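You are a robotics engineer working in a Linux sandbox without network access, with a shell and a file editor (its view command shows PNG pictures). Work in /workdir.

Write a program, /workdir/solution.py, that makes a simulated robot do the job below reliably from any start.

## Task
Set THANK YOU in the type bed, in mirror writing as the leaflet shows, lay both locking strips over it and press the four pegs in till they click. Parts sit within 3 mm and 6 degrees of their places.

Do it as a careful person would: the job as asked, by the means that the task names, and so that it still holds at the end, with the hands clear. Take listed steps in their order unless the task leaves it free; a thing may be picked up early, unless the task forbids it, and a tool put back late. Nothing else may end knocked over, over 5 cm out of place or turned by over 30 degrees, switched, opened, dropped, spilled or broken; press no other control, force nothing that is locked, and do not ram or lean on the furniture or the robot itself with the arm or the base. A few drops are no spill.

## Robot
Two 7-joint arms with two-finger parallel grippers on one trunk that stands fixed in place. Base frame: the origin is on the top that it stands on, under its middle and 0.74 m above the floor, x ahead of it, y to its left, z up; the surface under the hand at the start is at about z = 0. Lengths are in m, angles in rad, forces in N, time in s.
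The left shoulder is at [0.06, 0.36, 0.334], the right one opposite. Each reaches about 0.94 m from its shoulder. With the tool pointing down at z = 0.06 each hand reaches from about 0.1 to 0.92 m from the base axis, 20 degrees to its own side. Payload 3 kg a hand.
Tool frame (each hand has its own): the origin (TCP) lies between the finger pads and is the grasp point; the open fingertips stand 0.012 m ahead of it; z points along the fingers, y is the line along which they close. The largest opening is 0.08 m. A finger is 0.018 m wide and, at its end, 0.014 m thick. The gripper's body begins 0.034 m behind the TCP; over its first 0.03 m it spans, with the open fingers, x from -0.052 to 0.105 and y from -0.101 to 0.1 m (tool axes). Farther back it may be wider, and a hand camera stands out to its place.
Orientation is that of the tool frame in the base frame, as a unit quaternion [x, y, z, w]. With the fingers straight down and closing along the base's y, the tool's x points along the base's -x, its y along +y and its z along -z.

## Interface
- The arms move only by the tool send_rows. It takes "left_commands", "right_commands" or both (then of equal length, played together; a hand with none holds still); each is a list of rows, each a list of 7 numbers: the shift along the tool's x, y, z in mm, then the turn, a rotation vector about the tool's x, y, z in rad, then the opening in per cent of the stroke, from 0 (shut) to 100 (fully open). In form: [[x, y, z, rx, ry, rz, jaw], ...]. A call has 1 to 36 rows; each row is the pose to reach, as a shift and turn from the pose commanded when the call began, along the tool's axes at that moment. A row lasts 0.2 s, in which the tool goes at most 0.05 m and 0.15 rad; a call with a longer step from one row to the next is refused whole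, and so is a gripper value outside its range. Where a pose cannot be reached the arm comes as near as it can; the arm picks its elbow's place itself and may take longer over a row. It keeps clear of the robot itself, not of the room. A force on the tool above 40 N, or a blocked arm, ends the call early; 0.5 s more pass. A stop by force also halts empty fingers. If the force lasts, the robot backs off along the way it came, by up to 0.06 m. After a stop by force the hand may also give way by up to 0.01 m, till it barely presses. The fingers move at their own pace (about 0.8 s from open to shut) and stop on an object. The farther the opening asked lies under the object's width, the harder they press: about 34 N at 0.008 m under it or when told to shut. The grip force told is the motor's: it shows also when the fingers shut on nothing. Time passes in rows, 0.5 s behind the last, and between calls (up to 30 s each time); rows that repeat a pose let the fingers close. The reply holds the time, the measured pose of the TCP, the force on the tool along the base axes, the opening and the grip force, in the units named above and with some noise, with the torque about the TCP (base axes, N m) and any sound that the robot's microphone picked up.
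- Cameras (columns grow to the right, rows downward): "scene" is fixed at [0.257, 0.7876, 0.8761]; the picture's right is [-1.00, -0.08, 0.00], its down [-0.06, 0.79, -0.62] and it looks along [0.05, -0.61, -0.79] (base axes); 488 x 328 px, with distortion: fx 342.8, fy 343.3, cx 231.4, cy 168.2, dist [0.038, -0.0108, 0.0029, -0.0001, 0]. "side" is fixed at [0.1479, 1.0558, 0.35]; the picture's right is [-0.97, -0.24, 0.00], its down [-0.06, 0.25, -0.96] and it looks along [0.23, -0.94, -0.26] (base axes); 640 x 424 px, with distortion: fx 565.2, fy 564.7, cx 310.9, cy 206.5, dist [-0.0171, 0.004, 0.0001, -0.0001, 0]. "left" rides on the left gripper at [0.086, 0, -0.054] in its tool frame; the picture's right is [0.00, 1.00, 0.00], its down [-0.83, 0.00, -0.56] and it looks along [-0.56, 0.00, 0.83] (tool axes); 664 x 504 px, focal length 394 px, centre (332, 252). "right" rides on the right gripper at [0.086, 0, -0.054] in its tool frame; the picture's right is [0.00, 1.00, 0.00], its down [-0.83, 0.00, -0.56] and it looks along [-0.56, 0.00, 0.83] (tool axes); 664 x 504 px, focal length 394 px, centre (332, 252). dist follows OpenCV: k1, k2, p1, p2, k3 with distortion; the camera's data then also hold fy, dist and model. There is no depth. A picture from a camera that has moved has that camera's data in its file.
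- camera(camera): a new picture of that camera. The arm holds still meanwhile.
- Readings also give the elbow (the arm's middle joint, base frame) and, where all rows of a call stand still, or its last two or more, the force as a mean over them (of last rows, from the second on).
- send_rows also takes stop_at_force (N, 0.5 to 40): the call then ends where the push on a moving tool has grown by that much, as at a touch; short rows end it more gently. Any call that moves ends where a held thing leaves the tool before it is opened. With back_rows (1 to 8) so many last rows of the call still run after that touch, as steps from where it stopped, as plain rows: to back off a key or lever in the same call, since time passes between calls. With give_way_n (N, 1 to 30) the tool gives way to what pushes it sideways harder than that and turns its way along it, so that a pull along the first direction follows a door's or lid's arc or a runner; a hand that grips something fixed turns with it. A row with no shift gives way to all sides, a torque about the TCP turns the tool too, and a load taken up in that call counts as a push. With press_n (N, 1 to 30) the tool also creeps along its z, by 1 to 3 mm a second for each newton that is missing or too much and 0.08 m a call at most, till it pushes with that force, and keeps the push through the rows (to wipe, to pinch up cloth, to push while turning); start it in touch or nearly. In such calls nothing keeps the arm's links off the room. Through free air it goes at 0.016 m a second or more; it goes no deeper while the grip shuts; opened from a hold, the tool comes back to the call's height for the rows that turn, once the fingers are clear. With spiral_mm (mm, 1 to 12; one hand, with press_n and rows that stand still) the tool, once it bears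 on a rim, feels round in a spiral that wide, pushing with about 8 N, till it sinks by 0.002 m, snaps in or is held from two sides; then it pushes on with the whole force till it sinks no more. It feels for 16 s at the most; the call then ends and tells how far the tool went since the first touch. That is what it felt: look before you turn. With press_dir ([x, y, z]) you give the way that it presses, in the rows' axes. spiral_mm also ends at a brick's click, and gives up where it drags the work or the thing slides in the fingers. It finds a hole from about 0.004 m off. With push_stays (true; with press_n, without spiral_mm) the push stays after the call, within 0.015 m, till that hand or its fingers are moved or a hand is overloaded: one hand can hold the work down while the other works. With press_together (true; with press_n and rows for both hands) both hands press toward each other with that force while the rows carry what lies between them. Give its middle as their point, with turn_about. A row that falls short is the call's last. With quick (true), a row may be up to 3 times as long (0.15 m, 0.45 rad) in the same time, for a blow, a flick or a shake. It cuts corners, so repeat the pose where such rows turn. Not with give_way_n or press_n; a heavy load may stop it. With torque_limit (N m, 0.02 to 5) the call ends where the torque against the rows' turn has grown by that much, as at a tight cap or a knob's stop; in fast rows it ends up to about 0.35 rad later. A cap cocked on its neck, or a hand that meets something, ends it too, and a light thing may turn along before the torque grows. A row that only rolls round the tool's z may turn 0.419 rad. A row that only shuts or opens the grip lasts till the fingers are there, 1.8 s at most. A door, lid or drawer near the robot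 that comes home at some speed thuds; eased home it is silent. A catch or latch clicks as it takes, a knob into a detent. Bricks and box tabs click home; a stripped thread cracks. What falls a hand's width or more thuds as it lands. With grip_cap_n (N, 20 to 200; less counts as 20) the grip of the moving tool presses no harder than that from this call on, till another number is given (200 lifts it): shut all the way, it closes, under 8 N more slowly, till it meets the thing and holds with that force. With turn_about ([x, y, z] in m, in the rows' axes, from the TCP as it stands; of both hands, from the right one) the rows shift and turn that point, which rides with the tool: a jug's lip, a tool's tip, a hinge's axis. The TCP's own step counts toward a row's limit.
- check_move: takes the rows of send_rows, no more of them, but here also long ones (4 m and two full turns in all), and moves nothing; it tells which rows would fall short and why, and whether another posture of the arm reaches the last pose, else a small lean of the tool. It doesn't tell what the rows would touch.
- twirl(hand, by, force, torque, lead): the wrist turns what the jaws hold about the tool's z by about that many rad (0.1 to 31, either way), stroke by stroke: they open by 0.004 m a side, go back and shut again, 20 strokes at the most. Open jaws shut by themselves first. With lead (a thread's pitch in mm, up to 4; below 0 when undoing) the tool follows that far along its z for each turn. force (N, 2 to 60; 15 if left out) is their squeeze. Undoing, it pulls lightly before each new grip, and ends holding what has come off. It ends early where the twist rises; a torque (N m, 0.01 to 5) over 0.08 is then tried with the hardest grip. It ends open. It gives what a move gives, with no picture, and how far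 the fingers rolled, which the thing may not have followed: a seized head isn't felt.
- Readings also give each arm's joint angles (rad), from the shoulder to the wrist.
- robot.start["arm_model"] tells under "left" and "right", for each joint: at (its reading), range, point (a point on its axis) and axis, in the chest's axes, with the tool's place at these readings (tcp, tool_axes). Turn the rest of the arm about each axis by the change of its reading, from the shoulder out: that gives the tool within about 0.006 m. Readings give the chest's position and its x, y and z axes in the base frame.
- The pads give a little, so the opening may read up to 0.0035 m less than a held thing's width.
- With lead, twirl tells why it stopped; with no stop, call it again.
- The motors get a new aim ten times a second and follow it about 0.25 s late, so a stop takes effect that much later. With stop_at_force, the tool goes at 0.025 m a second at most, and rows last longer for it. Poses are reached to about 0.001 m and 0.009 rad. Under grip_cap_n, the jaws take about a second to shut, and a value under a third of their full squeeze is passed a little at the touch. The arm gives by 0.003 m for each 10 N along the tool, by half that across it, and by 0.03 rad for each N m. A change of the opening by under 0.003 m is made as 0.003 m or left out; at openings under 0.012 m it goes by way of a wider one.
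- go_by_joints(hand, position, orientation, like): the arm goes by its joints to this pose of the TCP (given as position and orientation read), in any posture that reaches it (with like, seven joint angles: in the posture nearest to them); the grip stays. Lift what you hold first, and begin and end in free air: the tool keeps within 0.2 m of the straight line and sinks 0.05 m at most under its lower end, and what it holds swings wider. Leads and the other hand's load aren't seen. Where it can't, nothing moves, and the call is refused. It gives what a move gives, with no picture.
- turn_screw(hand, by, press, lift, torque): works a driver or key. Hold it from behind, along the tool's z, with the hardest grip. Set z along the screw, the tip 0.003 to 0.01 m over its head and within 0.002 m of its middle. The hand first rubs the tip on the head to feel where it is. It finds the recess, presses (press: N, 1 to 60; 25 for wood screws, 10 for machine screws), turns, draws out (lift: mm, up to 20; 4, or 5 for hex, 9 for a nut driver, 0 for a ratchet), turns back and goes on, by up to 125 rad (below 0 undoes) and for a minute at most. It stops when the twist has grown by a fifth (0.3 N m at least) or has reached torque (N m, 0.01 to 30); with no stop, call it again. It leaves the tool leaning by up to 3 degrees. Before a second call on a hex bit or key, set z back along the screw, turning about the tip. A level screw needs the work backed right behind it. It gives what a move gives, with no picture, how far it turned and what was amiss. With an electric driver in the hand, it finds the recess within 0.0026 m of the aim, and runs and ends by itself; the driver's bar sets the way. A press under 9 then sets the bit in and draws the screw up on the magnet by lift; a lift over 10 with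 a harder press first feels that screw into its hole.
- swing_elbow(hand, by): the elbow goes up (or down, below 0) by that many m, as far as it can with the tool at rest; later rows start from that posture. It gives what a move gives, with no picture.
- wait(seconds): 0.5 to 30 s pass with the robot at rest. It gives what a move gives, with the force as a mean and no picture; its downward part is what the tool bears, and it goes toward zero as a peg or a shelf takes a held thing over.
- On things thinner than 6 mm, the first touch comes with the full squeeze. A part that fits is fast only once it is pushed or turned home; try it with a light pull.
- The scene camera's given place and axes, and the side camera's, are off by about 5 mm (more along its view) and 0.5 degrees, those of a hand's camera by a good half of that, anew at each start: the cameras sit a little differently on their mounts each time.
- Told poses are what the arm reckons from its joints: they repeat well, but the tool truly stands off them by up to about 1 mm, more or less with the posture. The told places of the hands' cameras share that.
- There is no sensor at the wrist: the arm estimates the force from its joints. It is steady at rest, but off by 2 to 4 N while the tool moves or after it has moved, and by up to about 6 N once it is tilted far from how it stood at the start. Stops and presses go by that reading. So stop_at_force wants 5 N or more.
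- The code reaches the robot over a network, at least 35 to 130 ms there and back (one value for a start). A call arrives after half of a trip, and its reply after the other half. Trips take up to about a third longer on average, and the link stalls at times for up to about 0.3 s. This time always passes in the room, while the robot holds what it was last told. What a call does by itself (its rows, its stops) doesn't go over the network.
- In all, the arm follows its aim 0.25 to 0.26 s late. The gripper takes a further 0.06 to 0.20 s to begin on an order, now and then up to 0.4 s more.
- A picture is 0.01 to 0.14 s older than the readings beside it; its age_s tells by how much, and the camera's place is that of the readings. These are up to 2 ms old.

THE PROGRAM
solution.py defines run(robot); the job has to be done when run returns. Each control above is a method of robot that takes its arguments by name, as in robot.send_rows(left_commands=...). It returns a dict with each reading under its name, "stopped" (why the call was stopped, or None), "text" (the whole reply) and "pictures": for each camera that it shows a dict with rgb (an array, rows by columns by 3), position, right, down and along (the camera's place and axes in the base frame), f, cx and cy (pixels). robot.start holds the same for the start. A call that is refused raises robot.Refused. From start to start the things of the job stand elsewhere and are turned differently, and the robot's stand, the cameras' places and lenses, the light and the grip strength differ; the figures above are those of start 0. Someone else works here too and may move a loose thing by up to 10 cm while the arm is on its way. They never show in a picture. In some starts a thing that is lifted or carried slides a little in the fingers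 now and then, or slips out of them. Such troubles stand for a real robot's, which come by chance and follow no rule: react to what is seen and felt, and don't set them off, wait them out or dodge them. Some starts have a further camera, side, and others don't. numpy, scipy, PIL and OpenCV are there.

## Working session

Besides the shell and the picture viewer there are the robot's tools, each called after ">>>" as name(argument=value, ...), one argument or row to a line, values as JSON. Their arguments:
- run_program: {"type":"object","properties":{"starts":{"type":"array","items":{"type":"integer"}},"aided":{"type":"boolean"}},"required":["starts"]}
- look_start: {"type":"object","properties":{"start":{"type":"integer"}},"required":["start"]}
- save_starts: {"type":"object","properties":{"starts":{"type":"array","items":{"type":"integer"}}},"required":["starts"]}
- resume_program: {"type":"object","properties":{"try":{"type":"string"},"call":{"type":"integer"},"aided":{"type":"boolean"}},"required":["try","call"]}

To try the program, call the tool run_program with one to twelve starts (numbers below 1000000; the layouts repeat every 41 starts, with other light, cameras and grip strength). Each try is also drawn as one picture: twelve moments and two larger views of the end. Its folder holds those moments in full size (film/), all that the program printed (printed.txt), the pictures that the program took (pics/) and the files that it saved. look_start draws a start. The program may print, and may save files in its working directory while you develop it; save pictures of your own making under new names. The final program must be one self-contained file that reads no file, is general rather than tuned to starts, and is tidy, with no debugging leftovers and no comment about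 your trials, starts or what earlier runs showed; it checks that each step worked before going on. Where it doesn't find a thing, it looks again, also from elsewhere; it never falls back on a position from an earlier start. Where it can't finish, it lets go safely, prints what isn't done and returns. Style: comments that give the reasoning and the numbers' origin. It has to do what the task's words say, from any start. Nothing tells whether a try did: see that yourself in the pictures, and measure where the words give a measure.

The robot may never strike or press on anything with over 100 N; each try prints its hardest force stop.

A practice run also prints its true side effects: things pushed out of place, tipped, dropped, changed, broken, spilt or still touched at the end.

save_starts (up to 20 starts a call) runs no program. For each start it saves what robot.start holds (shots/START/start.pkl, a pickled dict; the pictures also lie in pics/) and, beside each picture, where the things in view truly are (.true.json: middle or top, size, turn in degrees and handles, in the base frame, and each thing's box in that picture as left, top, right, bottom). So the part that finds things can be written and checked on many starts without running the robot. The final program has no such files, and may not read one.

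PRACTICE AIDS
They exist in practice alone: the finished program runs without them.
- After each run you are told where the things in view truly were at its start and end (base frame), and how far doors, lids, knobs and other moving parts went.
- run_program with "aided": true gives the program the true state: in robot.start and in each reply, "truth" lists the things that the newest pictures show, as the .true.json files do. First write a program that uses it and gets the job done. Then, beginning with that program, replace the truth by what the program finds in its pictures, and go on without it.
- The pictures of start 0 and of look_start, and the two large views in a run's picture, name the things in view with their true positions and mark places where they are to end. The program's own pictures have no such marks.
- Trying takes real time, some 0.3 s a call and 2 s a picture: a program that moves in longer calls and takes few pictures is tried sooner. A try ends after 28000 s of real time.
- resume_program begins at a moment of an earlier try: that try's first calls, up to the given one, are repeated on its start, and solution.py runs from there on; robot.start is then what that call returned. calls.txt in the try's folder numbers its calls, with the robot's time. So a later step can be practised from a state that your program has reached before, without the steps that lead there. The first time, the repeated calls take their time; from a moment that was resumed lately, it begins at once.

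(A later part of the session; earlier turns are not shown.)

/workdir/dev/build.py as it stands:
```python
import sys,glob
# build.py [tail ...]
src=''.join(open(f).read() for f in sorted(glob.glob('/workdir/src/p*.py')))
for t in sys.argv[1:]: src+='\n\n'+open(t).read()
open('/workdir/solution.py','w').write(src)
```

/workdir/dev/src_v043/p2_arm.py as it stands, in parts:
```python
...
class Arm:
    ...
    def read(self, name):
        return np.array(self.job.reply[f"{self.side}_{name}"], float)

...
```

>>> resume_program(
  try="044_start128",
  call=704,
)

```text
start 128: the program ran to its end; ended at 1026 s after 0 calls; force stops 1, the hardest at 40 N; side effects: gw type peg is still touched; picture: runs/046_start128/film.png
truly, at the start (base frame, m): letter t block middle [0.453, 0.28, 0.019], turned 166.0 degrees; letter h block middle [0.431, 0.209, 0.019], turned -22.0 degrees; letter a block middle [0.286, 0.355, 0.019], turned 115.0 degrees; letter n block middle [0.343, -0.25, 0.019], turned 143.0 degrees; letter k block middle [0.349, 0.338, 0.019], turned 87.0 degrees; long locking strip middle [0.473, 0.486, 0.004], turned 175.0 degrees; letter y block middle [0.5, -0.051, 0.019], turned -111.0 degrees; letter o block middle [0.532, 0.162, 0.019], turned 82.0 degrees; letter u block middle [0.125, 0.032, 0.019], turned -47.0 degrees; short locking strip middle [0.431, 0.067, 0.004], turned 118.0 degrees; locking peg middle [0.524, -0.187, 0.009], turned -74.0 degrees; locking peg middle [0.517, 0.052, 0.009], turned 136.0 degrees; locking peg middle [0.523, -0.099, 0.009], turned 82.0 degrees; locking peg middle [0.375, -0.085, 0.009], turned -15.0 degrees; leaflet middle [0.664, 0.089, 0.133], turned -90.0 degrees; carton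 of blank cards middle [0.69, -0.52, 0.035], turned -83.0 degrees
truly, at the end (base frame, m): letter t block middle [0.339, 0.04, 0.031], turned -90.0 degrees; letter h block middle [0.339, 0.07, 0.031], turned -90.0 degrees; letter a block middle [0.339, 0.1, 0.031], turned -90.0 degrees; letter n block middle [0.339, 0.13, 0.031], turned 90.0 degrees; letter k block middle [0.339, 0.16, 0.031], turned -90.0 degrees; long locking strip middle [0.339, 0.099, 0.03], turned 90.0 degrees; letter y block middle [0.281, 0.07, 0.031], turned -90.0 degrees; letter o block middle [0.281, 0.1, 0.031], turned -90.0 degrees; letter u block middle [0.281, 0.13, 0.031], turned -89.0 degrees; short locking strip middle [0.281, 0.1, 0.03], turned 91.0 degrees; locking peg middle [0.281, 0.16, 0.034], turned 86.0 degrees; locking peg middle [0.451, 0.129, 0.012], turned -72.0 degrees; locking peg middle [0.499, -0.031, 0.009], turned -130.0 degrees; locking peg middle [0.339, 0.19, 0.034], turned -106.0 degrees; letter e block middle [0.285, 0.41, 0.019], turned -75.0 degrees; letter l block middle [0.28, -0.145, 0.019], turned -110.0 degrees
{'time_s': 1025.5, 'stopped': None, 'heard': 'snap', 'left_position': [0.3305, 0.5494, 0.4194], 'left_contact_force': [0.3, -2.1, -0.7], 'right_position': [0.2797, 0.1585, 0.0581], 'right_contact_force': [3.3, 3.5, 29.2]}
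```

>>> resume_program(
  try="044_start128",
  call=703,
)

```text
start 128: the program ran to its end; ended at 1021 s after 0 calls; force stops 1, the hardest at 40 N; side effects: none; picture: runs/047_start128/film.png
truly, at the start (base frame, m): letter t block middle [0.453, 0.28, 0.019], turned 166.0 degrees; letter h block middle [0.431, 0.209, 0.019], turned -22.0 degrees; letter a block middle [0.286, 0.355, 0.019], turned 115.0 degrees; letter n block middle [0.343, -0.25, 0.019], turned 143.0 degrees; letter k block middle [0.349, 0.338, 0.019], turned 87.0 degrees; long locking strip middle [0.473, 0.486, 0.004], turned 175.0 degrees; letter y block middle [0.5, -0.051, 0.019], turned -111.0 degrees; letter o block middle [0.532, 0.162, 0.019], turned 82.0 degrees; letter u block middle [0.125, 0.032, 0.019], turned -47.0 degrees; short locking strip middle [0.431, 0.067, 0.004], turned 118.0 degrees; locking peg middle [0.524, -0.187, 0.009], turned -74.0 degrees; locking peg middle [0.517, 0.052, 0.009], turned 136.0 degrees; locking peg middle [0.523, -0.099, 0.009], turned 82.0 degrees; locking peg middle [0.375, -0.085, 0.009], turned -15.0 degrees; leaflet middle [0.664, 0.089, 0.133], turned -90.0 degrees; carton of blank cards middle [0.69, -0.52, 0.035], turned -83.0 degrees
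truly, at the end (base frame, m): letter t block middle [0.339, 0.04, 0.031], turned -90.0 degrees; letter h block middle [0.339, 0.07, 0.031], turned -90.0 degrees; letter a block middle [0.339, 0.1, 0.031], turned -90.0 degrees; letter n block middle [0.339, 0.13, 0.031], turned 90.0 degrees; letter k block middle [0.339, 0.16, 0.031], turned -90.0 degrees; long locking strip middle [0.339, 0.099, 0.03], turned 90.0 degrees; letter y block middle [0.281, 0.07, 0.031], turned -90.0 degrees; letter o block middle [0.281, 0.1, 0.031], turned -90.0 degrees; letter u block middle [0.281, 0.13, 0.031], turned -89.0 degrees; short locking strip middle [0.281, 0.1, 0.03], turned 91.0 degrees; locking peg middle [0.281, 0.16, 0.038], turned 86.0 degrees; locking peg middle [0.451, 0.129, 0.012], turned -72.0 degrees; locking peg middle [0.499, -0.031, 0.009], turned -130.0 degrees; locking peg middle [0.339, 0.19, 0.034], turned -106.0 degrees; letter e block middle [0.285, 0.41, 0.019], turned -75.0 degrees; letter l block middle [0.28, -0.145, 0.019], turned -110.0 degrees
{'time_s': 1021.4, 'stopped': None, 'heard': None, 'left_position': [0.3306, 0.5494, 0.4193], 'left_contact_force': [0.2, -2.2, -0.7], 'right_position': [0.2807, 0.1606, 0.0681], 'right_contact_force': [0.3, 0.7, -0.3]}
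```

>>> resume_program(
  try="044_start123",
  call=650,
)

```text
start 123: the program ran to its end; ended at 962 s after 0 calls; force stops 0; side effects: gw type strip is still touched; picture: runs/048_start123/film.png
truly, at the start (base frame, m): letter t block middle [0.382, 0.247, 0.019], turned -94.0 degrees; letter h block middle [0.29, -0.015, 0.019], turned 174.0 degrees; letter a block middle [0.429, 0.376, 0.019], turned 89.0 degrees; letter n block middle [0.449, -0.023, 0.019], turned 23.0 degrees; letter k block middle [0.141, 0.199, 0.019], turned -81.0 degrees; long locking strip middle [0.33, 0.424, 0.004], turned 95.0 degrees; letter y block middle [0.264, -0.176, 0.019], turned -162.0 degrees; letter o block middle [0.187, 0.322, 0.019], turned -32.0 degrees; letter u block middle [0.08, 0.042, 0.019], turned 19.0 degrees; short locking strip middle [0.417, 0.127, 0.004], turned -38.0 degrees; locking peg middle [0.452, 0.255, 0.009], turned 30.0 degrees; locking peg middle [0.341, 0.222, 0.009], turned 92.0 degrees; locking peg middle [0.077, -0.214, 0.009], turned 158.0 degrees; locking peg middle [0.515, -0.07, 0.009], turned -60.0 degrees; leaflet middle [0.605, 0.252, 0.133], turned -91.0 degrees; carton of blank cards middle [0.64, -0.47, 0.035], turned -83.0 degrees
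truly, at the end (base frame, m): letter t block middle [0.289, 0.09, 0.031], turned -90.0 degrees; letter h block middle [0.289, 0.12, 0.031], turned 90.0 degrees; letter a block middle [0.289, 0.15, 0.031], turned -90.0 degrees; letter n block middle [0.289, 0.18, 0.031], turned 90.0 degrees; letter k block middle [0.289, 0.21, 0.031], turned -90.0 degrees; long locking strip middle [0.289, 0.15, 0.03], turned 90.0 degrees; letter y block middle [0.231, 0.12, 0.031], turned -90.0 degrees; letter o block middle [0.231, 0.15, 0.031], turned -90.0 degrees; letter u block middle [0.231, 0.18, 0.031], turned -90.0 degrees; short locking strip middle [0.23, 0.149, 0.03], turned -90.0 degrees; locking peg middle [0.289, 0.24, 0.034], turned 76.0 degrees; locking peg middle [0.289, 0.06, 0.034], turned 73.0 degrees; locking peg middle [0.077, -0.214, 0.009], turned 158.0 degrees; locking peg middle [0.451, 0.113, 0.009], turned -90.0 degrees; letter e block middle [0.235, 0.46, 0.019], turned -75.0 degrees; letter l block middle [0.23, -0.095, 0.019], turned -110.0 degrees
{'time_s': 961.7, 'stopped': "stopped in row 12 (right hand): the force on the tool changed by as much as was asked; the commanded pose now lies on the row's line, as far along as the tool got", 'heard': None, 'left_position': [0.003, 0.685, 0.2503], 'left_contact_force': [-0.3, -0.4, 1.7], 'right_position': [0.2234, 0.2081, 0.0462], 'right_contact_force': [-0.9, 0.7, 2.0]}
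```

```bash
cd /workdir && cp dev/final_v043.py /tmp/final.py; sed -n 625,733p runs/044_start123/calls.txt | awk '{printf "%s %s %s | ", $1,$2,substr($4,1,6)} NR%8==0{print ""}'; echo; ls runs/044_start123/pics | grep png | tail -30; cat dev/mont.py
```

```text
625 891.8 camera | 626 893.8 send_r | 627 895.2 send_r | 628 896.3 send_r | 629 897.7 send_r | 630 900.3 go_by_ | 631 902.7 go_by_ | 632 904.9 go_by_ | 
633 907.2 go_by_ | 634 907.3 check_ | 635 907.4 camera | 636 909.2 send_r | 637 909.2 camera | 638 910.2 send_r | 639 911.2 send_r | 640 912.2 send_r | 
641 914.4 send_r | 642 923.4 send_r | 643 924.6 send_r | 644 925.7 send_r | 645 925.8 camera | 646 927.2 send_r | 647 928.2 send_r | 648 931.4 send_r | 
649 932.4 send_r | 650 936.0 send_r | 651 937.0 send_r | 652 940.3 send_r | 653 941.4 send_r | 654 944.0 go_by_ | 655 946.2 go_by_ | 656 948.3 go_by_ | 
657 951.0 go_by_ | 658 953.5 go_by_ | 659 956.0 go_by_ | 660 956.1 check_ | 661 957.2 send_r | 662 957.4 camera | 663 957.6 check_ | 664 958.5 send_r | 
665 961.4 send_r | 666 962.4 send_r | 667 963.3 send_r | 668 964.3 send_r | 669 965.5 send_r | 670 968.4 send_r | 671 971.5 go_by_ | 672 972.4 go_by_ | 
673 972.5 check_ | 674 972.5 camera | 675 975.2 send_r | 676 976.9 send_r | 677 978.1 send_r | 678 979.2 send_r | 679 980.5 go_by_ | 680 983.7 go_by_ | 
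681 983.8 check_ | 682 984.9 send_r | 683 985.0 camera | 684 985.1 check_ | 685 986.1 send_r | 686 988.9 send_r | 687 989.9 send_r | 688 990.8 send_r | 
689 991.8 send_r | 690 993.1 send_r | 691 996.0 send_r | 692 997.2 go_by_ | 693 999.6 go_by_ | 694 1002.0 go_by_ | 695 1004.7 go_by_ | 696 1007.1 go_by_ | 
697 1007.2 check_ | 698 1008.5 send_r | 699 1008.6 camera | 700 1010.9 send_r | 701 1010.9 camera | 702 1012.9 send_r | 703 1014.4 send_r | 704 1015.6 send_r | 
705 1017.0 send_r | 706 1019.4 go_by_ | 707 1021.4 go_by_ | 708 1022.5 go_by_ | 709 1022.6 check_ | 710 1022.7 camera | 711 1025.0 send_r | 712 1025.1 camera | 
713 1026.1 send_r | 714 1027.1 send_r | 715 1028.0 send_r | 716 1030.5 send_r | 717 1031.7 send_r | 718 1033.0 send_r | 719 1033.1 camera | 720 1034.5 send_r | 
721 1035.5 send_r | 722 1039.1 send_r | 723 1040.1 send_r | 724 1043.3 send_r | 725 1044.5 send_r | 726 1047.6 go_by_ | 727 1049.8 go_by_ | 728 1052.2 go_by_ | 
729 1054.7 go_by_ | 730 1054.7 camera | 731 1056.8 go_by_ | 732 1058.6 go_by_ | 
554_left.png
562_left.png
578_right.png
580_right.png
589_right.png
591_right.png
600_right.png
616_left.png
629_left.png
631_left.png
634_left.png
641_left.png
654_left.png
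656_left.png
659_left.png
663_left.png
678_right.png
680_right.png
691_right.png
693_right.png
701_right.png
719_left.png
731_left.png
740_left.png
757_right.png
759_right.png
768_right.png
770_right.png
777_right.png
789_left.png
import sys,cv2,numpy as np,pickle
# mont.py out cols scale rot files...
out,cols,sc,rot=sys.argv[1],int(sys.argv[2]),float(sys.argv[3]),int(sys.argv[4])
ims=[]
for f in sys.argv[5:]:
    i=np.ascontiguousarray(pickle.load(open(f,'rb'))['rgb'][...,::-1]) if f.endswith('pkl') else cv2.imread(f)
    if rot: i=i[::-1,::-1]
    i=cv2.resize(i,None,fx=sc,fy=sc,interpolation=cv2.INTER_CUBIC if sc>1 else cv2.INTER_AREA)
    cv2.putText(i,f.split('/')[-1][:-4],(3,14),0,0.5,(255,0,255),1)
    ims.append(i)
h=max(i.shape[0] for i in ims); w=max(i.shape[1] for i in ims)
ims=[np.pad(i,((0,h-i.shape[0]),(0,w-i.shape[1]),(0,0))) for i in ims]
while len(ims)%cols: ims.append(ims[0]*0)
cv2.imwrite(out,np.vstack([np.hstack(ims[k:k+cols]) for k in range(0,len(ims),cols)]))
```

View /workdir/runs/048_start123/film.png

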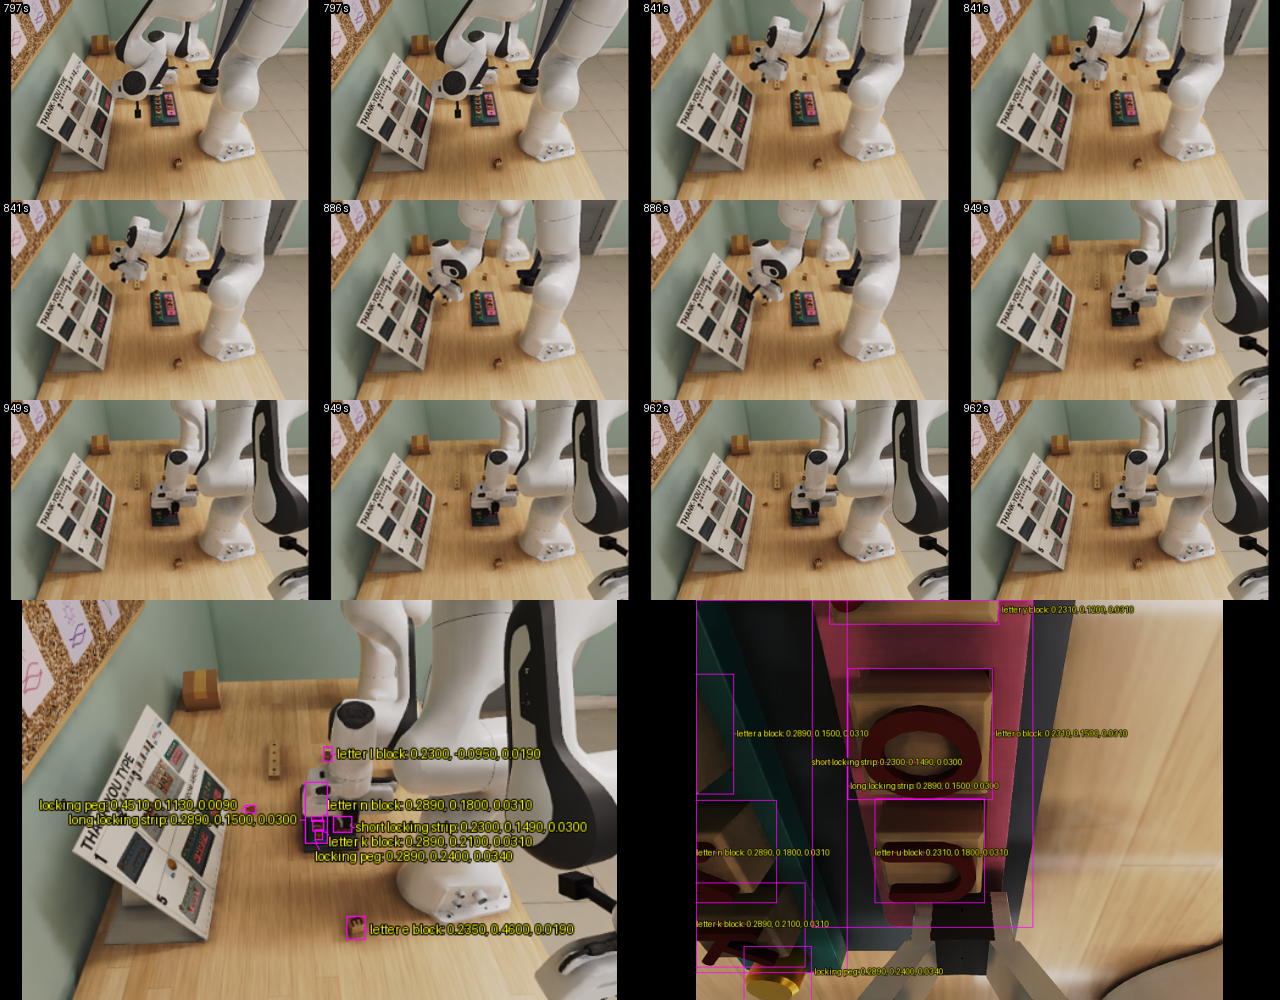

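```bash
cd /workdir && sed -n 400,705p runs/044_start128/calls.txt | awk '{d=$2-p; p=$2; printf "%s %.1f %s | ", $1,d,substr($4,1,3)} NR%12==0{print ""}'
```

```text
400 550.2 cam | 401 0.2 che | 402 0.9 sen | 403 2.8 sen | 404 1.0 sen | 405 0.9 sen | 406 0.9 sen | 407 1.4 sen | 408 2.8 sen | 409 1.0 go_ | 410 1.4 go_ | 411 0.1 che | 
412 0.0 cam | 413 1.2 sen | 414 0.1 cam | 415 1.0 sen | 416 0.9 sen | 417 1.0 sen | 418 4.5 sen | 419 1.5 sen | 420 1.4 sen | 421 0.0 cam | 422 2.2 go_ | 423 0.1 cam | 
424 2.0 go_ | 425 1.9 go_ | 426 2.3 go_ | 427 2.2 go_ | 428 0.0 che | 429 1.1 sen | 430 0.1 cam | 431 0.1 che | 432 0.9 sen | 433 2.8 sen | 434 0.9 sen | 435 1.2 sen | 
436 2.8 sen | 437 2.1 go_ | 438 2.0 go_ | 439 2.5 go_ | 440 2.3 go_ | 441 0.0 che | 442 1.2 sen | 443 0.0 cam | 444 2.1 sen | 445 0.1 cam | 446 2.0 sen | 447 1.3 sen | 
448 1.2 sen | 449 1.3 sen | 450 2.1 go_ | 451 1.7 go_ | 452 1.1 go_ | 453 0.0 che | 454 0.0 cam | 455 2.4 sen | 456 0.1 cam | 457 1.2 sen | 458 0.9 sen | 459 0.9 sen | 
460 2.1 sen | 461 11.1 sen | 462 1.1 sen | 463 1.3 sen | 464 0.1 cam | 465 1.1 sen | 466 1.0 sen | 467 3.1 sen | 468 1.0 sen | 469 2.9 sen | 470 1.1 sen | 471 2.6 go_ | 
472 2.3 go_ | 473 2.6 go_ | 474 0.0 che | 475 1.2 sen | 476 0.0 cam | 477 0.2 che | 478 0.9 sen | 479 2.8 sen | 480 1.0 sen | 481 0.9 sen | 482 1.3 sen | 483 2.9 sen | 
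484 1.4 go_ | 485 1.1 sen | 486 2.1 go_ | 487 0.0 cam | 488 1.6 go_ | 489 0.1 cam | 490 2.8 go_ | 491 1.4 go_ | 492 0.0 cam | 493 5.3 go_ | 494 0.1 che | 495 1.3 sen | 
496 0.0 cam | 497 0.2 che | 498 0.9 sen | 499 2.8 sen | 500 0.9 sen | 501 1.0 sen | 502 0.9 sen | 503 1.3 sen | 504 2.9 sen | 505 3.5 go_ | 506 3.3 go_ | 507 2.4 go_ | 
508 2.2 go_ | 509 0.1 che | 510 1.1 sen | 511 0.0 cam | 512 2.1 sen | 513 0.1 cam | 514 1.9 sen | 515 1.3 sen | 516 1.2 sen | 517 1.3 sen | 518 2.1 go_ | 519 1.9 go_ | 
520 1.0 go_ | 521 0.0 che | 522 0.0 cam | 523 1.8 sen | 524 0.1 cam | 525 1.0 sen | 526 0.9 sen | 527 0.9 sen | 528 2.2 sen | 529 10.4 sen | 530 1.2 sen | 531 1.3 sen | 
532 0.0 cam | 533 1.4 sen | 534 1.0 sen | 535 3.6 sen | 536 0.9 sen | 537 3.1 sen | 538 1.1 sen | 539 1.7 go_ | 540 0.1 che | 541 1.3 sen | 542 0.0 cam | 543 0.2 che | 
544 0.9 sen | 545 2.8 sen | 546 1.0 sen | 547 0.9 sen | 548 1.1 sen | 549 2.9 sen | 550 2.3 go_ | 551 0.9 go_ | 552 0.0 che | 553 0.0 cam | 554 2.7 sen | 555 1.7 sen | 
556 1.6 sen | 557 1.1 sen | 558 2.1 go_ | 559 1.8 go_ | 560 1.7 go_ | 561 1.7 go_ | 562 0.1 che | 563 0.9 sen | 564 0.1 cam | 565 2.6 go_ | 566 2.4 go_ | 567 2.8 go_ | 
568 1.9 go_ | 569 1.6 go_ | 570 0.1 cam | 571 2.3 go_ | 572 0.0 che | 573 1.2 sen | 574 0.0 cam | 575 0.1 che | 576 1.0 sen | 577 2.8 sen | 578 0.9 sen | 579 0.9 sen | 
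580 1.0 sen | 581 1.3 sen | 582 2.8 sen | 583 1.9 go_ | 584 0.1 che | 585 0.0 cam | 586 2.6 sen | 587 1.8 sen | 588 1.1 sen | 589 1.2 sen | 590 2.1 go_ | 591 1.7 go_ | 
592 2.8 go_ | 593 3.2 go_ | 594 0.0 che | 595 0.9 sen | 596 0.1 cam | 597 3.9 go_ | 598 2.4 go_ | 599 2.7 go_ | 600 1.9 go_ | 601 0.0 cam | 602 2.8 go_ | 603 0.0 cam | 
604 4.0 go_ | 605 0.0 cam | 606 4.1 go_ | 607 0.9 go_ | 608 0.0 cam | 609 2.9 go_ | 610 1.9 go_ | 611 1.8 go_ | 612 0.0 cam | 613 2.3 go_ | 614 2.0 go_ | 615 2.8 go_ | 
616 0.0 cam | 617 2.3 go_ | 618 0.0 cam | 619 4.3 go_ | 620 0.0 cam | 621 7.5 go_ | 622 0.0 cam | 623 2.3 go_ | 624 1.7 go_ | 625 2.3 go_ | 626 2.1 go_ | 627 0.0 cam | 
628 2.3 go_ | 629 0.0 cam | 630 3.8 go_ | 631 0.0 cam | 632 2.8 go_ | 633 2.2 go_ | 634 3.8 go_ | 635 0.0 cam | 636 6.5 go_ | 637 0.0 cam | 638 4.3 go_ | 639 0.0 cam | 
640 3.9 go_ | 641 4.1 go_ | 642 0.0 cam | 643 2.4 go_ | 644 1.8 go_ | 645 2.5 go_ | 646 1.7 go_ | 647 0.1 cam | 648 2.3 go_ | 649 1.8 go_ | 650 0.0 cam | 651 2.9 go_ | 
652 0.0 cam | 653 2.5 go_ | 654 0.1 cam | 655 2.4 go_ | 656 1.8 go_ | 657 2.9 go_ | 658 3.8 go_ | 659 0.0 che | 660 1.0 sen | 661 0.0 cam | 662 0.1 che | 663 1.0 sen | 
664 2.7 sen | 665 1.1 sen | 666 1.0 sen | 667 0.9 sen | 668 1.3 sen | 669 2.9 sen | 670 1.3 go_ | 671 1.9 go_ | 672 2.1 go_ | 673 2.5 go_ | 674 2.3 go_ | 675 0.0 che | 
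676 1.0 sen | 677 0.0 cam | 678 2.1 sen | 679 0.1 cam | 680 1.9 sen | 681 1.3 sen | 682 1.2 sen | 683 1.3 sen | 684 2.6 go_ | 685 2.4 go_ | 686 2.1 go_ | 687 2.1 go_ | 
688 0.9 go_ | 689 0.0 che | 690 0.0 cam | 691 1.8 sen | 692 0.1 cam | 693 1.0 sen | 694 0.9 sen | 695 2.3 sen | 696 10.2 sen | 697 1.1 sen | 698 1.2 sen | 699 0.0 cam | 
700 1.2 sen | 701 0.9 sen | 702 3.0 sen | 703 1.0 sen | 704 4.2 sen | 705 0.9 sen | 
```

>>> resume_program(
  try="044_start128",
  call=440,
)

```text
start 128: the program ran to its end; ended at 605 s after 0 calls; force stops 0; side effects: gw type peg is still touched; picture: runs/049_start128/film.png
truly, at the start (base frame, m): letter t block middle [0.453, 0.28, 0.019], turned 166.0 degrees; letter h block middle [0.431, 0.209, 0.019], turned -22.0 degrees; letter a block middle [0.286, 0.355, 0.019], turned 115.0 degrees; letter n block middle [0.343, -0.25, 0.019], turned 143.0 degrees; letter k block middle [0.349, 0.338, 0.019], turned 87.0 degrees; long locking strip middle [0.473, 0.486, 0.004], turned 175.0 degrees; letter y block middle [0.5, -0.051, 0.019], turned -111.0 degrees; letter o block middle [0.532, 0.162, 0.019], turned 82.0 degrees; letter u block middle [0.125, 0.032, 0.019], turned -47.0 degrees; short locking strip middle [0.431, 0.067, 0.004], turned 118.0 degrees; locking peg middle [0.524, -0.187, 0.009], turned -74.0 degrees; locking peg middle [0.517, 0.052, 0.009], turned 136.0 degrees; locking peg middle [0.523, -0.099, 0.009], turned 82.0 degrees; locking peg middle [0.375, -0.085, 0.009], turned -15.0 degrees; leaflet middle [0.664, 0.089, 0.133], turned -90.0 degrees; carton of blank cards middle [0.69, -0.52, 0.035], turned -83.0 degrees
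truly, at the end (base frame, m): letter t block middle [0.339, 0.04, 0.031], turned -90.0 degrees; letter h block middle [0.339, 0.07, 0.031], turned -90.0 degrees; letter a block middle [0.339, 0.1, 0.031], turned -90.0 degrees; letter n block middle [0.339, 0.13, 0.031], turned 90.0 degrees; letter k block middle [0.339, 0.16, 0.031], turned -90.0 degrees; long locking strip middle [0.34, 0.101, 0.03], turned 90.0 degrees; letter y block middle [0.281, 0.07, 0.031], turned -90.0 degrees; letter o block middle [0.281, 0.1, 0.031], turned -90.0 degrees; letter u block middle [0.281, 0.13, 0.031], turned -89.0 degrees; short locking strip middle [0.281, 0.099, 0.03], turned 91.0 degrees; locking peg middle [0.524, -0.187, 0.009], turned -74.0 degrees; locking peg middle [0.517, 0.052, 0.009], turned 136.0 degrees; locking peg middle [0.523, -0.099, 0.009], turned 82.0 degrees; locking peg middle [0.42, 0.111, 0.114], turned -96.0 degrees; leaflet middle [0.664, 0.089, 0.133], turned -90.0 degrees; letter l block middle [0.28, -0.145, 0.019], turned -110.0 degrees
{'time_s': 604.6, 'stopped': None, 'heard': None, 'left_position': [0.4195, 0.167, 0.1711], 'left_contact_force': [1.1, -0.2, 1.8], 'right_position': [0.4203, 0.1, 0.1097], 'right_contact_force': [2.6, 2.1, 1.9]}
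```

>>> resume_program(
  try="044_start128",
  call=470,
)

```text
start 128: the program ran to its end; ended at 650 s after 0 calls; force stops 0; side effects: none; picture: runs/050_start128/film.png
truly, at the start (base frame, m): letter t block middle [0.453, 0.28, 0.019], turned 166.0 degrees; letter h block middle [0.431, 0.209, 0.019], turned -22.0 degrees; letter a block middle [0.286, 0.355, 0.019], turned 115.0 degrees; letter n block middle [0.343, -0.25, 0.019], turned 143.0 degrees; letter k block middle [0.349, 0.338, 0.019], turned 87.0 degrees; long locking strip middle [0.473, 0.486, 0.004], turned 175.0 degrees; letter y block middle [0.5, -0.051, 0.019], turned -111.0 degrees; letter o block middle [0.532, 0.162, 0.019], turned 82.0 degrees; letter u block middle [0.125, 0.032, 0.019], turned -47.0 degrees; short locking strip middle [0.431, 0.067, 0.004], turned 118.0 degrees; locking peg middle [0.524, -0.187, 0.009], turned -74.0 degrees; locking peg middle [0.517, 0.052, 0.009], turned 136.0 degrees; locking peg middle [0.523, -0.099, 0.009], turned 82.0 degrees; locking peg middle [0.375, -0.085, 0.009], turned -15.0 degrees; leaflet middle [0.664, 0.089, 0.133], turned -90.0 degrees; carton of blank cards middle [0.69, -0.52, 0.035], turned -83.0 degrees
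truly, at the end (base frame, m): letter t block middle [0.339, 0.04, 0.031], turned -90.0 degrees; letter h block middle [0.339, 0.07, 0.031], turned -90.0 degrees; letter a block middle [0.339, 0.1, 0.031], turned -90.0 degrees; letter n block middle [0.339, 0.13, 0.031], turned 90.0 degrees; letter k block middle [0.339, 0.16, 0.031], turned -90.0 degrees; long locking strip middle [0.34, 0.1, 0.03], turned 90.0 degrees; letter y block middle [0.281, 0.07, 0.031], turned -90.0 degrees; letter o block middle [0.281, 0.1, 0.031], turned -90.0 degrees; letter u block middle [0.281, 0.13, 0.031], turned -89.0 degrees; short locking strip middle [0.281, 0.099, 0.03], turned 91.0 degrees; locking peg middle [0.524, -0.187, 0.009], turned -74.0 degrees; locking peg middle [0.517, 0.052, 0.009], turned 136.0 degrees; locking peg middle [0.523, -0.099, 0.009], turned 82.0 degrees; locking peg middle [0.339, 0.19, 0.034], turned -105.0 degrees; letter e block middle [0.285, 0.41, 0.019], turned -75.0 degrees; leaflet middle [0.664, 0.089, 0.133], turned -90.0 degrees
{'time_s': 649.8, 'stopped': None, 'heard': None, 'left_position': [0.3409, 0.1927, 0.1083], 'left_contact_force': [-1.0, -1.7, -0.9], 'right_position': [0.4202, 0.0509, 0.1587], 'right_contact_force': [2.2, 2.7, 1.7]}
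```

>>> resume_program(
  try="044_start128",
  call=538,
)

```text
start 128: the program ran to its end; ended at 750 s after 0 calls; force stops 0; side effects: none; picture: runs/051_start128/film.png
truly, at the start (base frame, m): letter t block middle [0.453, 0.28, 0.019], turned 166.0 degrees; letter h block middle [0.431, 0.209, 0.019], turned -22.0 degrees; letter a block middle [0.286, 0.355, 0.019], turned 115.0 degrees; letter n block middle [0.343, -0.25, 0.019], turned 143.0 degrees; letter k block middle [0.349, 0.338, 0.019], turned 87.0 degrees; long locking strip middle [0.473, 0.486, 0.004], turned 175.0 degrees; letter y block middle [0.5, -0.051, 0.019], turned -111.0 degrees; letter o block middle [0.532, 0.162, 0.019], turned 82.0 degrees; letter u block middle [0.125, 0.032, 0.019], turned -47.0 degrees; short locking strip middle [0.431, 0.067, 0.004], turned 118.0 degrees; locking peg middle [0.524, -0.187, 0.009], turned -74.0 degrees; locking peg middle [0.517, 0.052, 0.009], turned 136.0 degrees; locking peg middle [0.523, -0.099, 0.009], turned 82.0 degrees; locking peg middle [0.375, -0.085, 0.009], turned -15.0 degrees; leaflet middle [0.664, 0.089, 0.133], turned -90.0 degrees; carton of blank cards middle [0.69, -0.52, 0.035], turned -83.0 degrees
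truly, at the end (base frame, m): letter t block middle [0.339, 0.04, 0.031], turned -90.0 degrees; letter h block middle [0.339, 0.07, 0.031], turned -90.0 degrees; letter a block middle [0.339, 0.1, 0.031], turned -90.0 degrees; letter n block middle [0.339, 0.13, 0.031], turned 90.0 degrees; letter k block middle [0.339, 0.16, 0.031], turned -90.0 degrees; long locking strip middle [0.339, 0.1, 0.03], turned 90.0 degrees; letter y block middle [0.281, 0.07, 0.031], turned -90.0 degrees; letter o block middle [0.281, 0.1, 0.031], turned -90.0 degrees; letter u block middle [0.281, 0.13, 0.031], turned -89.0 degrees; short locking strip middle [0.281, 0.099, 0.03], turned 91.0 degrees; locking peg middle [0.524, -0.187, 0.009], turned -74.0 degrees; locking peg middle [0.339, 0.01, 0.034], turned 76.0 degrees; locking peg middle [0.523, -0.099, 0.009], turned 82.0 degrees; locking peg middle [0.339, 0.19, 0.034], turned -105.0 degrees; letter l block middle [0.28, -0.145, 0.019], turned -110.0 degrees; leaflet middle [0.664, 0.089, 0.133], turned -90.0 degrees
{'time_s': 749.8, 'stopped': None, 'heard': None, 'left_position': [0.4197, 0.1495, 0.1594], 'left_contact_force': [-0.6, -0.9, -2.1], 'right_position': [0.3357, 0.0085, 0.1077], 'right_contact_force': [1.6, 0.7, -2.0]}
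```

>>> resume_program(
  try="044_start128",
  call=596,
)

```text
start 128: the program ran to its end; ended at 828 s after 0 calls; force stops 0; side effects: none; picture: runs/052_start128/film.png
truly, at the start (base frame, m): letter t block middle [0.453, 0.28, 0.019], turned 166.0 degrees; letter h block middle [0.431, 0.209, 0.019], turned -22.0 degrees; letter a block middle [0.286, 0.355, 0.019], turned 115.0 degrees; letter n block middle [0.343, -0.25, 0.019], turned 143.0 degrees; letter k block middle [0.349, 0.338, 0.019], turned 87.0 degrees; long locking strip middle [0.473, 0.486, 0.004], turned 175.0 degrees; letter y block middle [0.5, -0.051, 0.019], turned -111.0 degrees; letter o block middle [0.532, 0.162, 0.019], turned 82.0 degrees; letter u block middle [0.125, 0.032, 0.019], turned -47.0 degrees; short locking strip middle [0.431, 0.067, 0.004], turned 118.0 degrees; locking peg middle [0.524, -0.187, 0.009], turned -74.0 degrees; locking peg middle [0.517, 0.052, 0.009], turned 136.0 degrees; locking peg middle [0.523, -0.099, 0.009], turned 82.0 degrees; locking peg middle [0.375, -0.085, 0.009], turned -15.0 degrees; leaflet middle [0.664, 0.089, 0.133], turned -90.0 degrees; carton of blank cards middle [0.69, -0.52, 0.035], turned -83.0 degrees
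truly, at the end (base frame, m): letter t block middle [0.339, 0.04, 0.031], turned -90.0 degrees; letter h block middle [0.339, 0.07, 0.031], turned -90.0 degrees; letter a block middle [0.339, 0.1, 0.031], turned -90.0 degrees; letter n block middle [0.339, 0.13, 0.031], turned 90.0 degrees; letter k block middle [0.339, 0.16, 0.031], turned -90.0 degrees; long locking strip middle [0.339, 0.1, 0.03], turned 90.0 degrees; letter y block middle [0.281, 0.07, 0.031], turned -90.0 degrees; letter o block middle [0.281, 0.1, 0.031], turned -90.0 degrees; letter u block middle [0.281, 0.13, 0.031], turned -89.0 degrees; short locking strip middle [0.281, 0.099, 0.03], turned 91.0 degrees; locking peg middle [0.524, -0.187, 0.009], turned -74.0 degrees; locking peg middle [0.339, 0.01, 0.034], turned 76.0 degrees; locking peg middle [0.499, -0.03, 0.009], turned -137.0 degrees; locking peg middle [0.339, 0.19, 0.034], turned -105.0 degrees; leaflet middle [0.664, 0.089, 0.133], turned -90.0 degrees; letter l block middle [0.28, -0.145, 0.019], turned -110.0 degrees
{'time_s': 828.3, 'stopped': None, 'heard': None, 'left_position': [0.5021, -0.0358, 0.066], 'left_contact_force': [-0.5, 0.1, 1.0], 'right_position': [0.3305, -0.5493, 0.4194], 'right_contact_force': [2.7, 1.7, -0.1]}
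```

>>> resume_program(
  try="044_start128",
  call=658,
)

```text
start 128: the program ran to its end; ended at 952 s after 0 calls; force stops 0; side effects: none; picture: runs/053_start128/film.png
truly, at the start (base frame, m): letter t block middle [0.453, 0.28, 0.019], turned 166.0 degrees; letter h block middle [0.431, 0.209, 0.019], turned -22.0 degrees; letter a block middle [0.286, 0.355, 0.019], turned 115.0 degrees; letter n block middle [0.343, -0.25, 0.019], turned 143.0 degrees; letter k block middle [0.349, 0.338, 0.019], turned 87.0 degrees; long locking strip middle [0.473, 0.486, 0.004], turned 175.0 degrees; letter y block middle [0.5, -0.051, 0.019], turned -111.0 degrees; letter o block middle [0.532, 0.162, 0.019], turned 82.0 degrees; letter u block middle [0.125, 0.032, 0.019], turned -47.0 degrees; short locking strip middle [0.431, 0.067, 0.004], turned 118.0 degrees; locking peg middle [0.524, -0.187, 0.009], turned -74.0 degrees; locking peg middle [0.517, 0.052, 0.009], turned 136.0 degrees; locking peg middle [0.523, -0.099, 0.009], turned 82.0 degrees; locking peg middle [0.375, -0.085, 0.009], turned -15.0 degrees; leaflet middle [0.664, 0.089, 0.133], turned -90.0 degrees; carton of blank cards middle [0.69, -0.52, 0.035], turned -83.0 degrees
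truly, at the end (base frame, m): letter t block middle [0.339, 0.04, 0.031], turned -90.0 degrees; letter h block middle [0.339, 0.07, 0.031], turned -90.0 degrees; letter a block middle [0.339, 0.1, 0.031], turned -90.0 degrees; letter n block middle [0.339, 0.13, 0.031], turned 90.0 degrees; letter k block middle [0.339, 0.16, 0.031], turned -90.0 degrees; long locking strip middle [0.339, 0.1, 0.03], turned 90.0 degrees; letter y block middle [0.281, 0.07, 0.031], turned -90.0 degrees; letter o block middle [0.281, 0.1, 0.031], turned -90.0 degrees; letter u block middle [0.281, 0.13, 0.031], turned -89.0 degrees; short locking strip middle [0.281, 0.099, 0.03], turned 91.0 degrees; locking peg middle [0.524, -0.187, 0.009], turned -74.0 degrees; locking peg middle [0.339, 0.01, 0.034], turned 76.0 degrees; locking peg middle [0.499, -0.03, 0.009], turned -137.0 degrees; locking peg middle [0.339, 0.19, 0.034], turned -105.0 degrees; letter l block middle [0.28, -0.145, 0.019], turned -110.0 degrees; leaflet middle [0.664, 0.089, 0.133], turned -90.0 degrees
{'time_s': 951.8, 'stopped': None, 'heard': None, 'left_position': [0.5277, -0.198, 0.0658], 'left_contact_force': [-1.5, -0.8, 1.8], 'right_position': [0.331, -0.5489, 0.4194], 'right_contact_force': [2.7, 1.9, 1.9]}
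```

>>> resume_program(
  try="044_start128",
  call=694,
)

```text
start 128: the program ran to its end; ended at 997 s after 0 calls; force stops 0; side effects: gw type peg is still touched; picture: runs/054_start128/film.png
truly, at the start (base frame, m): letter t block middle [0.453, 0.28, 0.019], turned 166.0 degrees; letter h block middle [0.431, 0.209, 0.019], turned -22.0 degrees; letter a block middle [0.286, 0.355, 0.019], turned 115.0 degrees; letter n block middle [0.343, -0.25, 0.019], turned 143.0 degrees; letter k block middle [0.349, 0.338, 0.019], turned 87.0 degrees; long locking strip middle [0.473, 0.486, 0.004], turned 175.0 degrees; letter y block middle [0.5, -0.051, 0.019], turned -111.0 degrees; letter o block middle [0.532, 0.162, 0.019], turned 82.0 degrees; letter u block middle [0.125, 0.032, 0.019], turned -47.0 degrees; short locking strip middle [0.431, 0.067, 0.004], turned 118.0 degrees; locking peg middle [0.524, -0.187, 0.009], turned -74.0 degrees; locking peg middle [0.517, 0.052, 0.009], turned 136.0 degrees; locking peg middle [0.523, -0.099, 0.009], turned 82.0 degrees; locking peg middle [0.375, -0.085, 0.009], turned -15.0 degrees; leaflet middle [0.664, 0.089, 0.133], turned -90.0 degrees; carton of blank cards middle [0.69, -0.52, 0.035], turned -83.0 degrees
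truly, at the end (base frame, m): letter t block middle [0.339, 0.04, 0.031], turned -90.0 degrees; letter h block middle [0.339, 0.07, 0.031], turned -90.0 degrees; letter a block middle [0.339, 0.1, 0.031], turned -90.0 degrees; letter n block middle [0.339, 0.13, 0.031], turned 90.0 degrees; letter k block middle [0.339, 0.16, 0.031], turned -90.0 degrees; long locking strip middle [0.339, 0.1, 0.03], turned 90.0 degrees; letter y block middle [0.281, 0.07, 0.031], turned -90.0 degrees; letter o block middle [0.281, 0.1, 0.031], turned -90.0 degrees; letter u block middle [0.281, 0.13, 0.031], turned -89.0 degrees; short locking strip middle [0.281, 0.099, 0.03], turned 91.0 degrees; locking peg middle [0.281, 0.159, 0.049], turned 89.0 degrees; locking peg middle [0.339, 0.01, 0.034], turned 76.0 degrees; locking peg middle [0.499, -0.03, 0.009], turned -137.0 degrees; locking peg middle [0.339, 0.19, 0.034], turned -105.0 degrees; letter e block middle [0.285, 0.41, 0.019], turned -75.0 degrees; letter l block middle [0.28, -0.145, 0.019], turned -110.0 degrees
{'time_s': 997.0, 'stopped': None, 'heard': None, 'left_position': [0.3308, 0.5495, 0.4195], 'left_contact_force': [-0.3, -1.0, -0.4], 'right_position': [0.2806, 0.1587, 0.0653], 'right_contact_force': [1.2, 2.2, 1.5]}
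```

>>> resume_program(
  try="044_start128",
  call=696,
)

```text
start 128: the program ran to its end; ended at 1010 s after 0 calls; force stops 0; side effects: gw type peg is still touched; picture: runs/055_start128/film.png
truly, at the start (base frame, m): letter t block middle [0.453, 0.28, 0.019], turned 166.0 degrees; letter h block middle [0.431, 0.209, 0.019], turned -22.0 degrees; letter a block middle [0.286, 0.355, 0.019], turned 115.0 degrees; letter n block middle [0.343, -0.25, 0.019], turned 143.0 degrees; letter k block middle [0.349, 0.338, 0.019], turned 87.0 degrees; long locking strip middle [0.473, 0.486, 0.004], turned 175.0 degrees; letter y block middle [0.5, -0.051, 0.019], turned -111.0 degrees; letter o block middle [0.532, 0.162, 0.019], turned 82.0 degrees; letter u block middle [0.125, 0.032, 0.019], turned -47.0 degrees; short locking strip middle [0.431, 0.067, 0.004], turned 118.0 degrees; locking peg middle [0.524, -0.187, 0.009], turned -74.0 degrees; locking peg middle [0.517, 0.052, 0.009], turned 136.0 degrees; locking peg middle [0.523, -0.099, 0.009], turned 82.0 degrees; locking peg middle [0.375, -0.085, 0.009], turned -15.0 degrees; leaflet middle [0.664, 0.089, 0.133], turned -90.0 degrees; carton of blank cards middle [0.69, -0.52, 0.035], turned -83.0 degrees
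truly, at the end (base frame, m): letter t block middle [0.339, 0.04, 0.031], turned -90.0 degrees; letter h block middle [0.339, 0.07, 0.031], turned -90.0 degrees; letter a block middle [0.339, 0.1, 0.031], turned -90.0 degrees; letter n block middle [0.339, 0.13, 0.031], turned 90.0 degrees; letter k block middle [0.339, 0.16, 0.031], turned -90.0 degrees; long locking strip middle [0.339, 0.1, 0.03], turned 90.0 degrees; letter y block middle [0.281, 0.07, 0.031], turned -90.0 degrees; letter o block middle [0.281, 0.1, 0.031], turned -90.0 degrees; letter u block middle [0.281, 0.13, 0.031], turned -89.0 degrees; short locking strip middle [0.281, 0.1, 0.03], turned 91.0 degrees; locking peg middle [0.281, 0.161, 0.039], turned 87.0 degrees; locking peg middle [0.339, 0.01, 0.034], turned 76.0 degrees; locking peg middle [0.499, -0.03, 0.009], turned -137.0 degrees; locking peg middle [0.339, 0.19, 0.034], turned -105.0 degrees; letter e block middle [0.285, 0.41, 0.019], turned -75.0 degrees; letter l block middle [0.28, -0.145, 0.019], turned -110.0 degrees
{'time_s': 1010.1, 'stopped': 'stopped in row 5 (right hand): it sank and bears again, or is held from two sides; the commanded pose is now the measured one', 'heard': None, 'left_position': [0.3308, 0.5494, 0.4195], 'left_contact_force': [-0.2, -1.0, -0.4], 'right_position': [0.2815, 0.1611, 0.0564], 'right_contact_force': [-0.4, -0.6, 1.8]}
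```

>>> resume_program(
  try="044_start128",
  call=702,
)

```text
start 128: the program ran to its end; ended at 1018 s after 0 calls; force stops 0; side effects: none; picture: runs/056_start128/film.png
truly, at the start (base frame, m): letter t block middle [0.453, 0.28, 0.019], turned 166.0 degrees; letter h block middle [0.431, 0.209, 0.019], turned -22.0 degrees; letter a block middle [0.286, 0.355, 0.019], turned 115.0 degrees; letter n block middle [0.343, -0.25, 0.019], turned 143.0 degrees; letter k block middle [0.349, 0.338, 0.019], turned 87.0 degrees; long locking strip middle [0.473, 0.486, 0.004], turned 175.0 degrees; letter y block middle [0.5, -0.051, 0.019], turned -111.0 degrees; letter o block middle [0.532, 0.162, 0.019], turned 82.0 degrees; letter u block middle [0.125, 0.032, 0.019], turned -47.0 degrees; short locking strip middle [0.431, 0.067, 0.004], turned 118.0 degrees; locking peg middle [0.524, -0.187, 0.009], turned -74.0 degrees; locking peg middle [0.517, 0.052, 0.009], turned 136.0 degrees; locking peg middle [0.523, -0.099, 0.009], turned 82.0 degrees; locking peg middle [0.375, -0.085, 0.009], turned -15.0 degrees; leaflet middle [0.664, 0.089, 0.133], turned -90.0 degrees; carton of blank cards middle [0.69, -0.52, 0.035], turned -83.0 degrees
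truly, at the end (base frame, m): letter t block middle [0.339, 0.04, 0.031], turned -90.0 degrees; letter h block middle [0.339, 0.07, 0.031], turned -90.0 degrees; letter a block middle [0.339, 0.1, 0.031], turned -90.0 degrees; letter n block middle [0.339, 0.13, 0.031], turned 90.0 degrees; letter k block middle [0.339, 0.16, 0.031], turned -90.0 degrees; long locking strip middle [0.339, 0.1, 0.03], turned 90.0 degrees; letter y block middle [0.281, 0.07, 0.031], turned -90.0 degrees; letter o block middle [0.281, 0.1, 0.031], turned -90.0 degrees; letter u block middle [0.281, 0.13, 0.031], turned -89.0 degrees; short locking strip middle [0.281, 0.1, 0.03], turned 91.0 degrees; locking peg middle [0.281, 0.16, 0.036], turned 87.0 degrees; locking peg middle [0.339, 0.01, 0.034], turned 76.0 degrees; locking peg middle [0.499, -0.03, 0.009], turned -137.0 degrees; locking peg middle [0.339, 0.19, 0.034], turned -105.0 degrees; letter e block middle [0.285, 0.41, 0.019], turned -75.0 degrees; letter l block middle [0.28, -0.145, 0.019], turned -110.0 degrees
{'time_s': 1018.1, 'stopped': "stopped in row 14 (right hand): the force on the tool changed by as much as was asked; the commanded pose now lies on the row's line, as far along as the tool got", 'heard': None, 'left_position': [0.3308, 0.5494, 0.4195], 'left_contact_force': [0.3, -1.1, -0.6], 'right_position': [0.2812, 0.1587, 0.0615], 'right_contact_force': [1.0, 1.2, -0.4]}
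```

>>> resume_program(
  try="044_start128",
  call=752,
)

```text
start 128: the program ran to its end; ended at 1094 s after 0 calls; force stops 2, the hardest at 48 N; side effects: none; picture: runs/057_start128/film.png
truly, at the start (base frame, m): letter t block middle [0.453, 0.28, 0.019], turned 166.0 degrees; letter h block middle [0.431, 0.209, 0.019], turned -22.0 degrees; letter a block middle [0.286, 0.355, 0.019], turned 115.0 degrees; letter n block middle [0.343, -0.25, 0.019], turned 143.0 degrees; letter k block middle [0.349, 0.338, 0.019], turned 87.0 degrees; long locking strip middle [0.473, 0.486, 0.004], turned 175.0 degrees; letter y block middle [0.5, -0.051, 0.019], turned -111.0 degrees; letter o block middle [0.532, 0.162, 0.019], turned 82.0 degrees; letter u block middle [0.125, 0.032, 0.019], turned -47.0 degrees; short locking strip middle [0.431, 0.067, 0.004], turned 118.0 degrees; locking peg middle [0.524, -0.187, 0.009], turned -74.0 degrees; locking peg middle [0.517, 0.052, 0.009], turned 136.0 degrees; locking peg middle [0.523, -0.099, 0.009], turned 82.0 degrees; locking peg middle [0.375, -0.085, 0.009], turned -15.0 degrees; leaflet middle [0.664, 0.089, 0.133], turned -90.0 degrees; carton of blank cards middle [0.69, -0.52, 0.035], turned -83.0 degrees
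truly, at the end (base frame, m): letter t block middle [0.339, 0.04, 0.031], turned -90.0 degrees; letter h block middle [0.339, 0.07, 0.031], turned -90.0 degrees; letter a block middle [0.339, 0.1, 0.031], turned -90.0 degrees; letter n block middle [0.339, 0.13, 0.031], turned 90.0 degrees; letter k block middle [0.339, 0.16, 0.031], turned -90.0 degrees; long locking strip middle [0.339, 0.099, 0.03], turned 90.0 degrees; letter y block middle [0.281, 0.07, 0.031], turned -89.0 degrees; letter o block middle [0.281, 0.1, 0.031], turned -90.0 degrees; letter u block middle [0.281, 0.13, 0.031], turned -90.0 degrees; short locking strip middle [0.281, 0.101, 0.03], turned 90.0 degrees; locking peg middle [0.281, 0.16, 0.034], turned 86.0 degrees; locking peg middle [0.451, 0.129, 0.012], turned -72.0 degrees; locking peg middle [0.499, -0.031, 0.009], turned -129.0 degrees; locking peg middle [0.339, 0.19, 0.034], turned -106.0 degrees; letter l block middle [0.28, -0.145, 0.019], turned -110.0 degrees; letter e block middle [0.285, 0.41, 0.019], turned -75.0 degrees
{'time_s': 1094.1, 'stopped': None, 'heard': None, 'left_position': [0.2824, 0.0405, 0.0555], 'left_contact_force': [-1.6, -0.6, -0.1], 'right_position': [0.3305, -0.549, 0.42], 'right_contact_force': [1.7, 1.2, 0.4]}
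```

```bash
cd /workdir && cat solution.py | head -5; cp dev/final_v043.py solution.py && md5sum solution.py runs/044_start121/solution.py && cat dev/tail_save.py && cat dev/lg.sh
```

```text
def run(robot):
    s = robot.start
    print({k: s.get(k) for k in ("time_s", "stopped", "heard", "left_position", "left_contact_force", "right_position", "right_contact_force")})
bc4bf58c876b39207b996b1e1a16f41c  solution.py
bc4bf58c876b39207b996b1e1a16f41c  runs/044_start121/solution.py
import pickle, time, sys
_look = Arm.look
_count = [0]
TAG = ['']
def look(self):
    r = self.job.robot.camera(camera=self.side)
    P = dict(r["pictures"][self.side]); P['read'] = {k: v for k, v in self.job.reply.items() if k not in ('pictures', 'truth', 'text', 'arm_model')}
    P['truth'] = r.get('truth'); P['cam'] = self.side; P['tag'] = TAG[0]; P['mount'] = self.mount.copy()
    P['held'] = self.held and (self.held.name, self.in_hand); P['bed'] = self.bed
    self.job.truth = r.get('truth')
    _count[0] += 1
    pickle.dump(P, open('v%03d.pkl' % _count[0], 'wb'))
    v = View(r["pictures"][self.side], self); v.number = _count[0]
    return v
Arm.look = look
#!/bin/bash
grep -vE "fit \(|picking $|-> True|send_rows .*stop_at_force': (8|10)\} .*w[0-9.]*  $" runs/$1/log.txt | cut -c1-${2:-190}
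```

```bash
cd /workdir && python dev/build.py && md5sum solution.py && python dev/build.py dev/tail_save.py dev/tail_log.py && python -c "import ast;ast.parse(open('solution.py').read())" && df -h . | tail -1
```

```text
bc4bf58c876b39207b996b1e1a16f41c  solution.py
/dev/vda        252G   24G   58G  30% /
```

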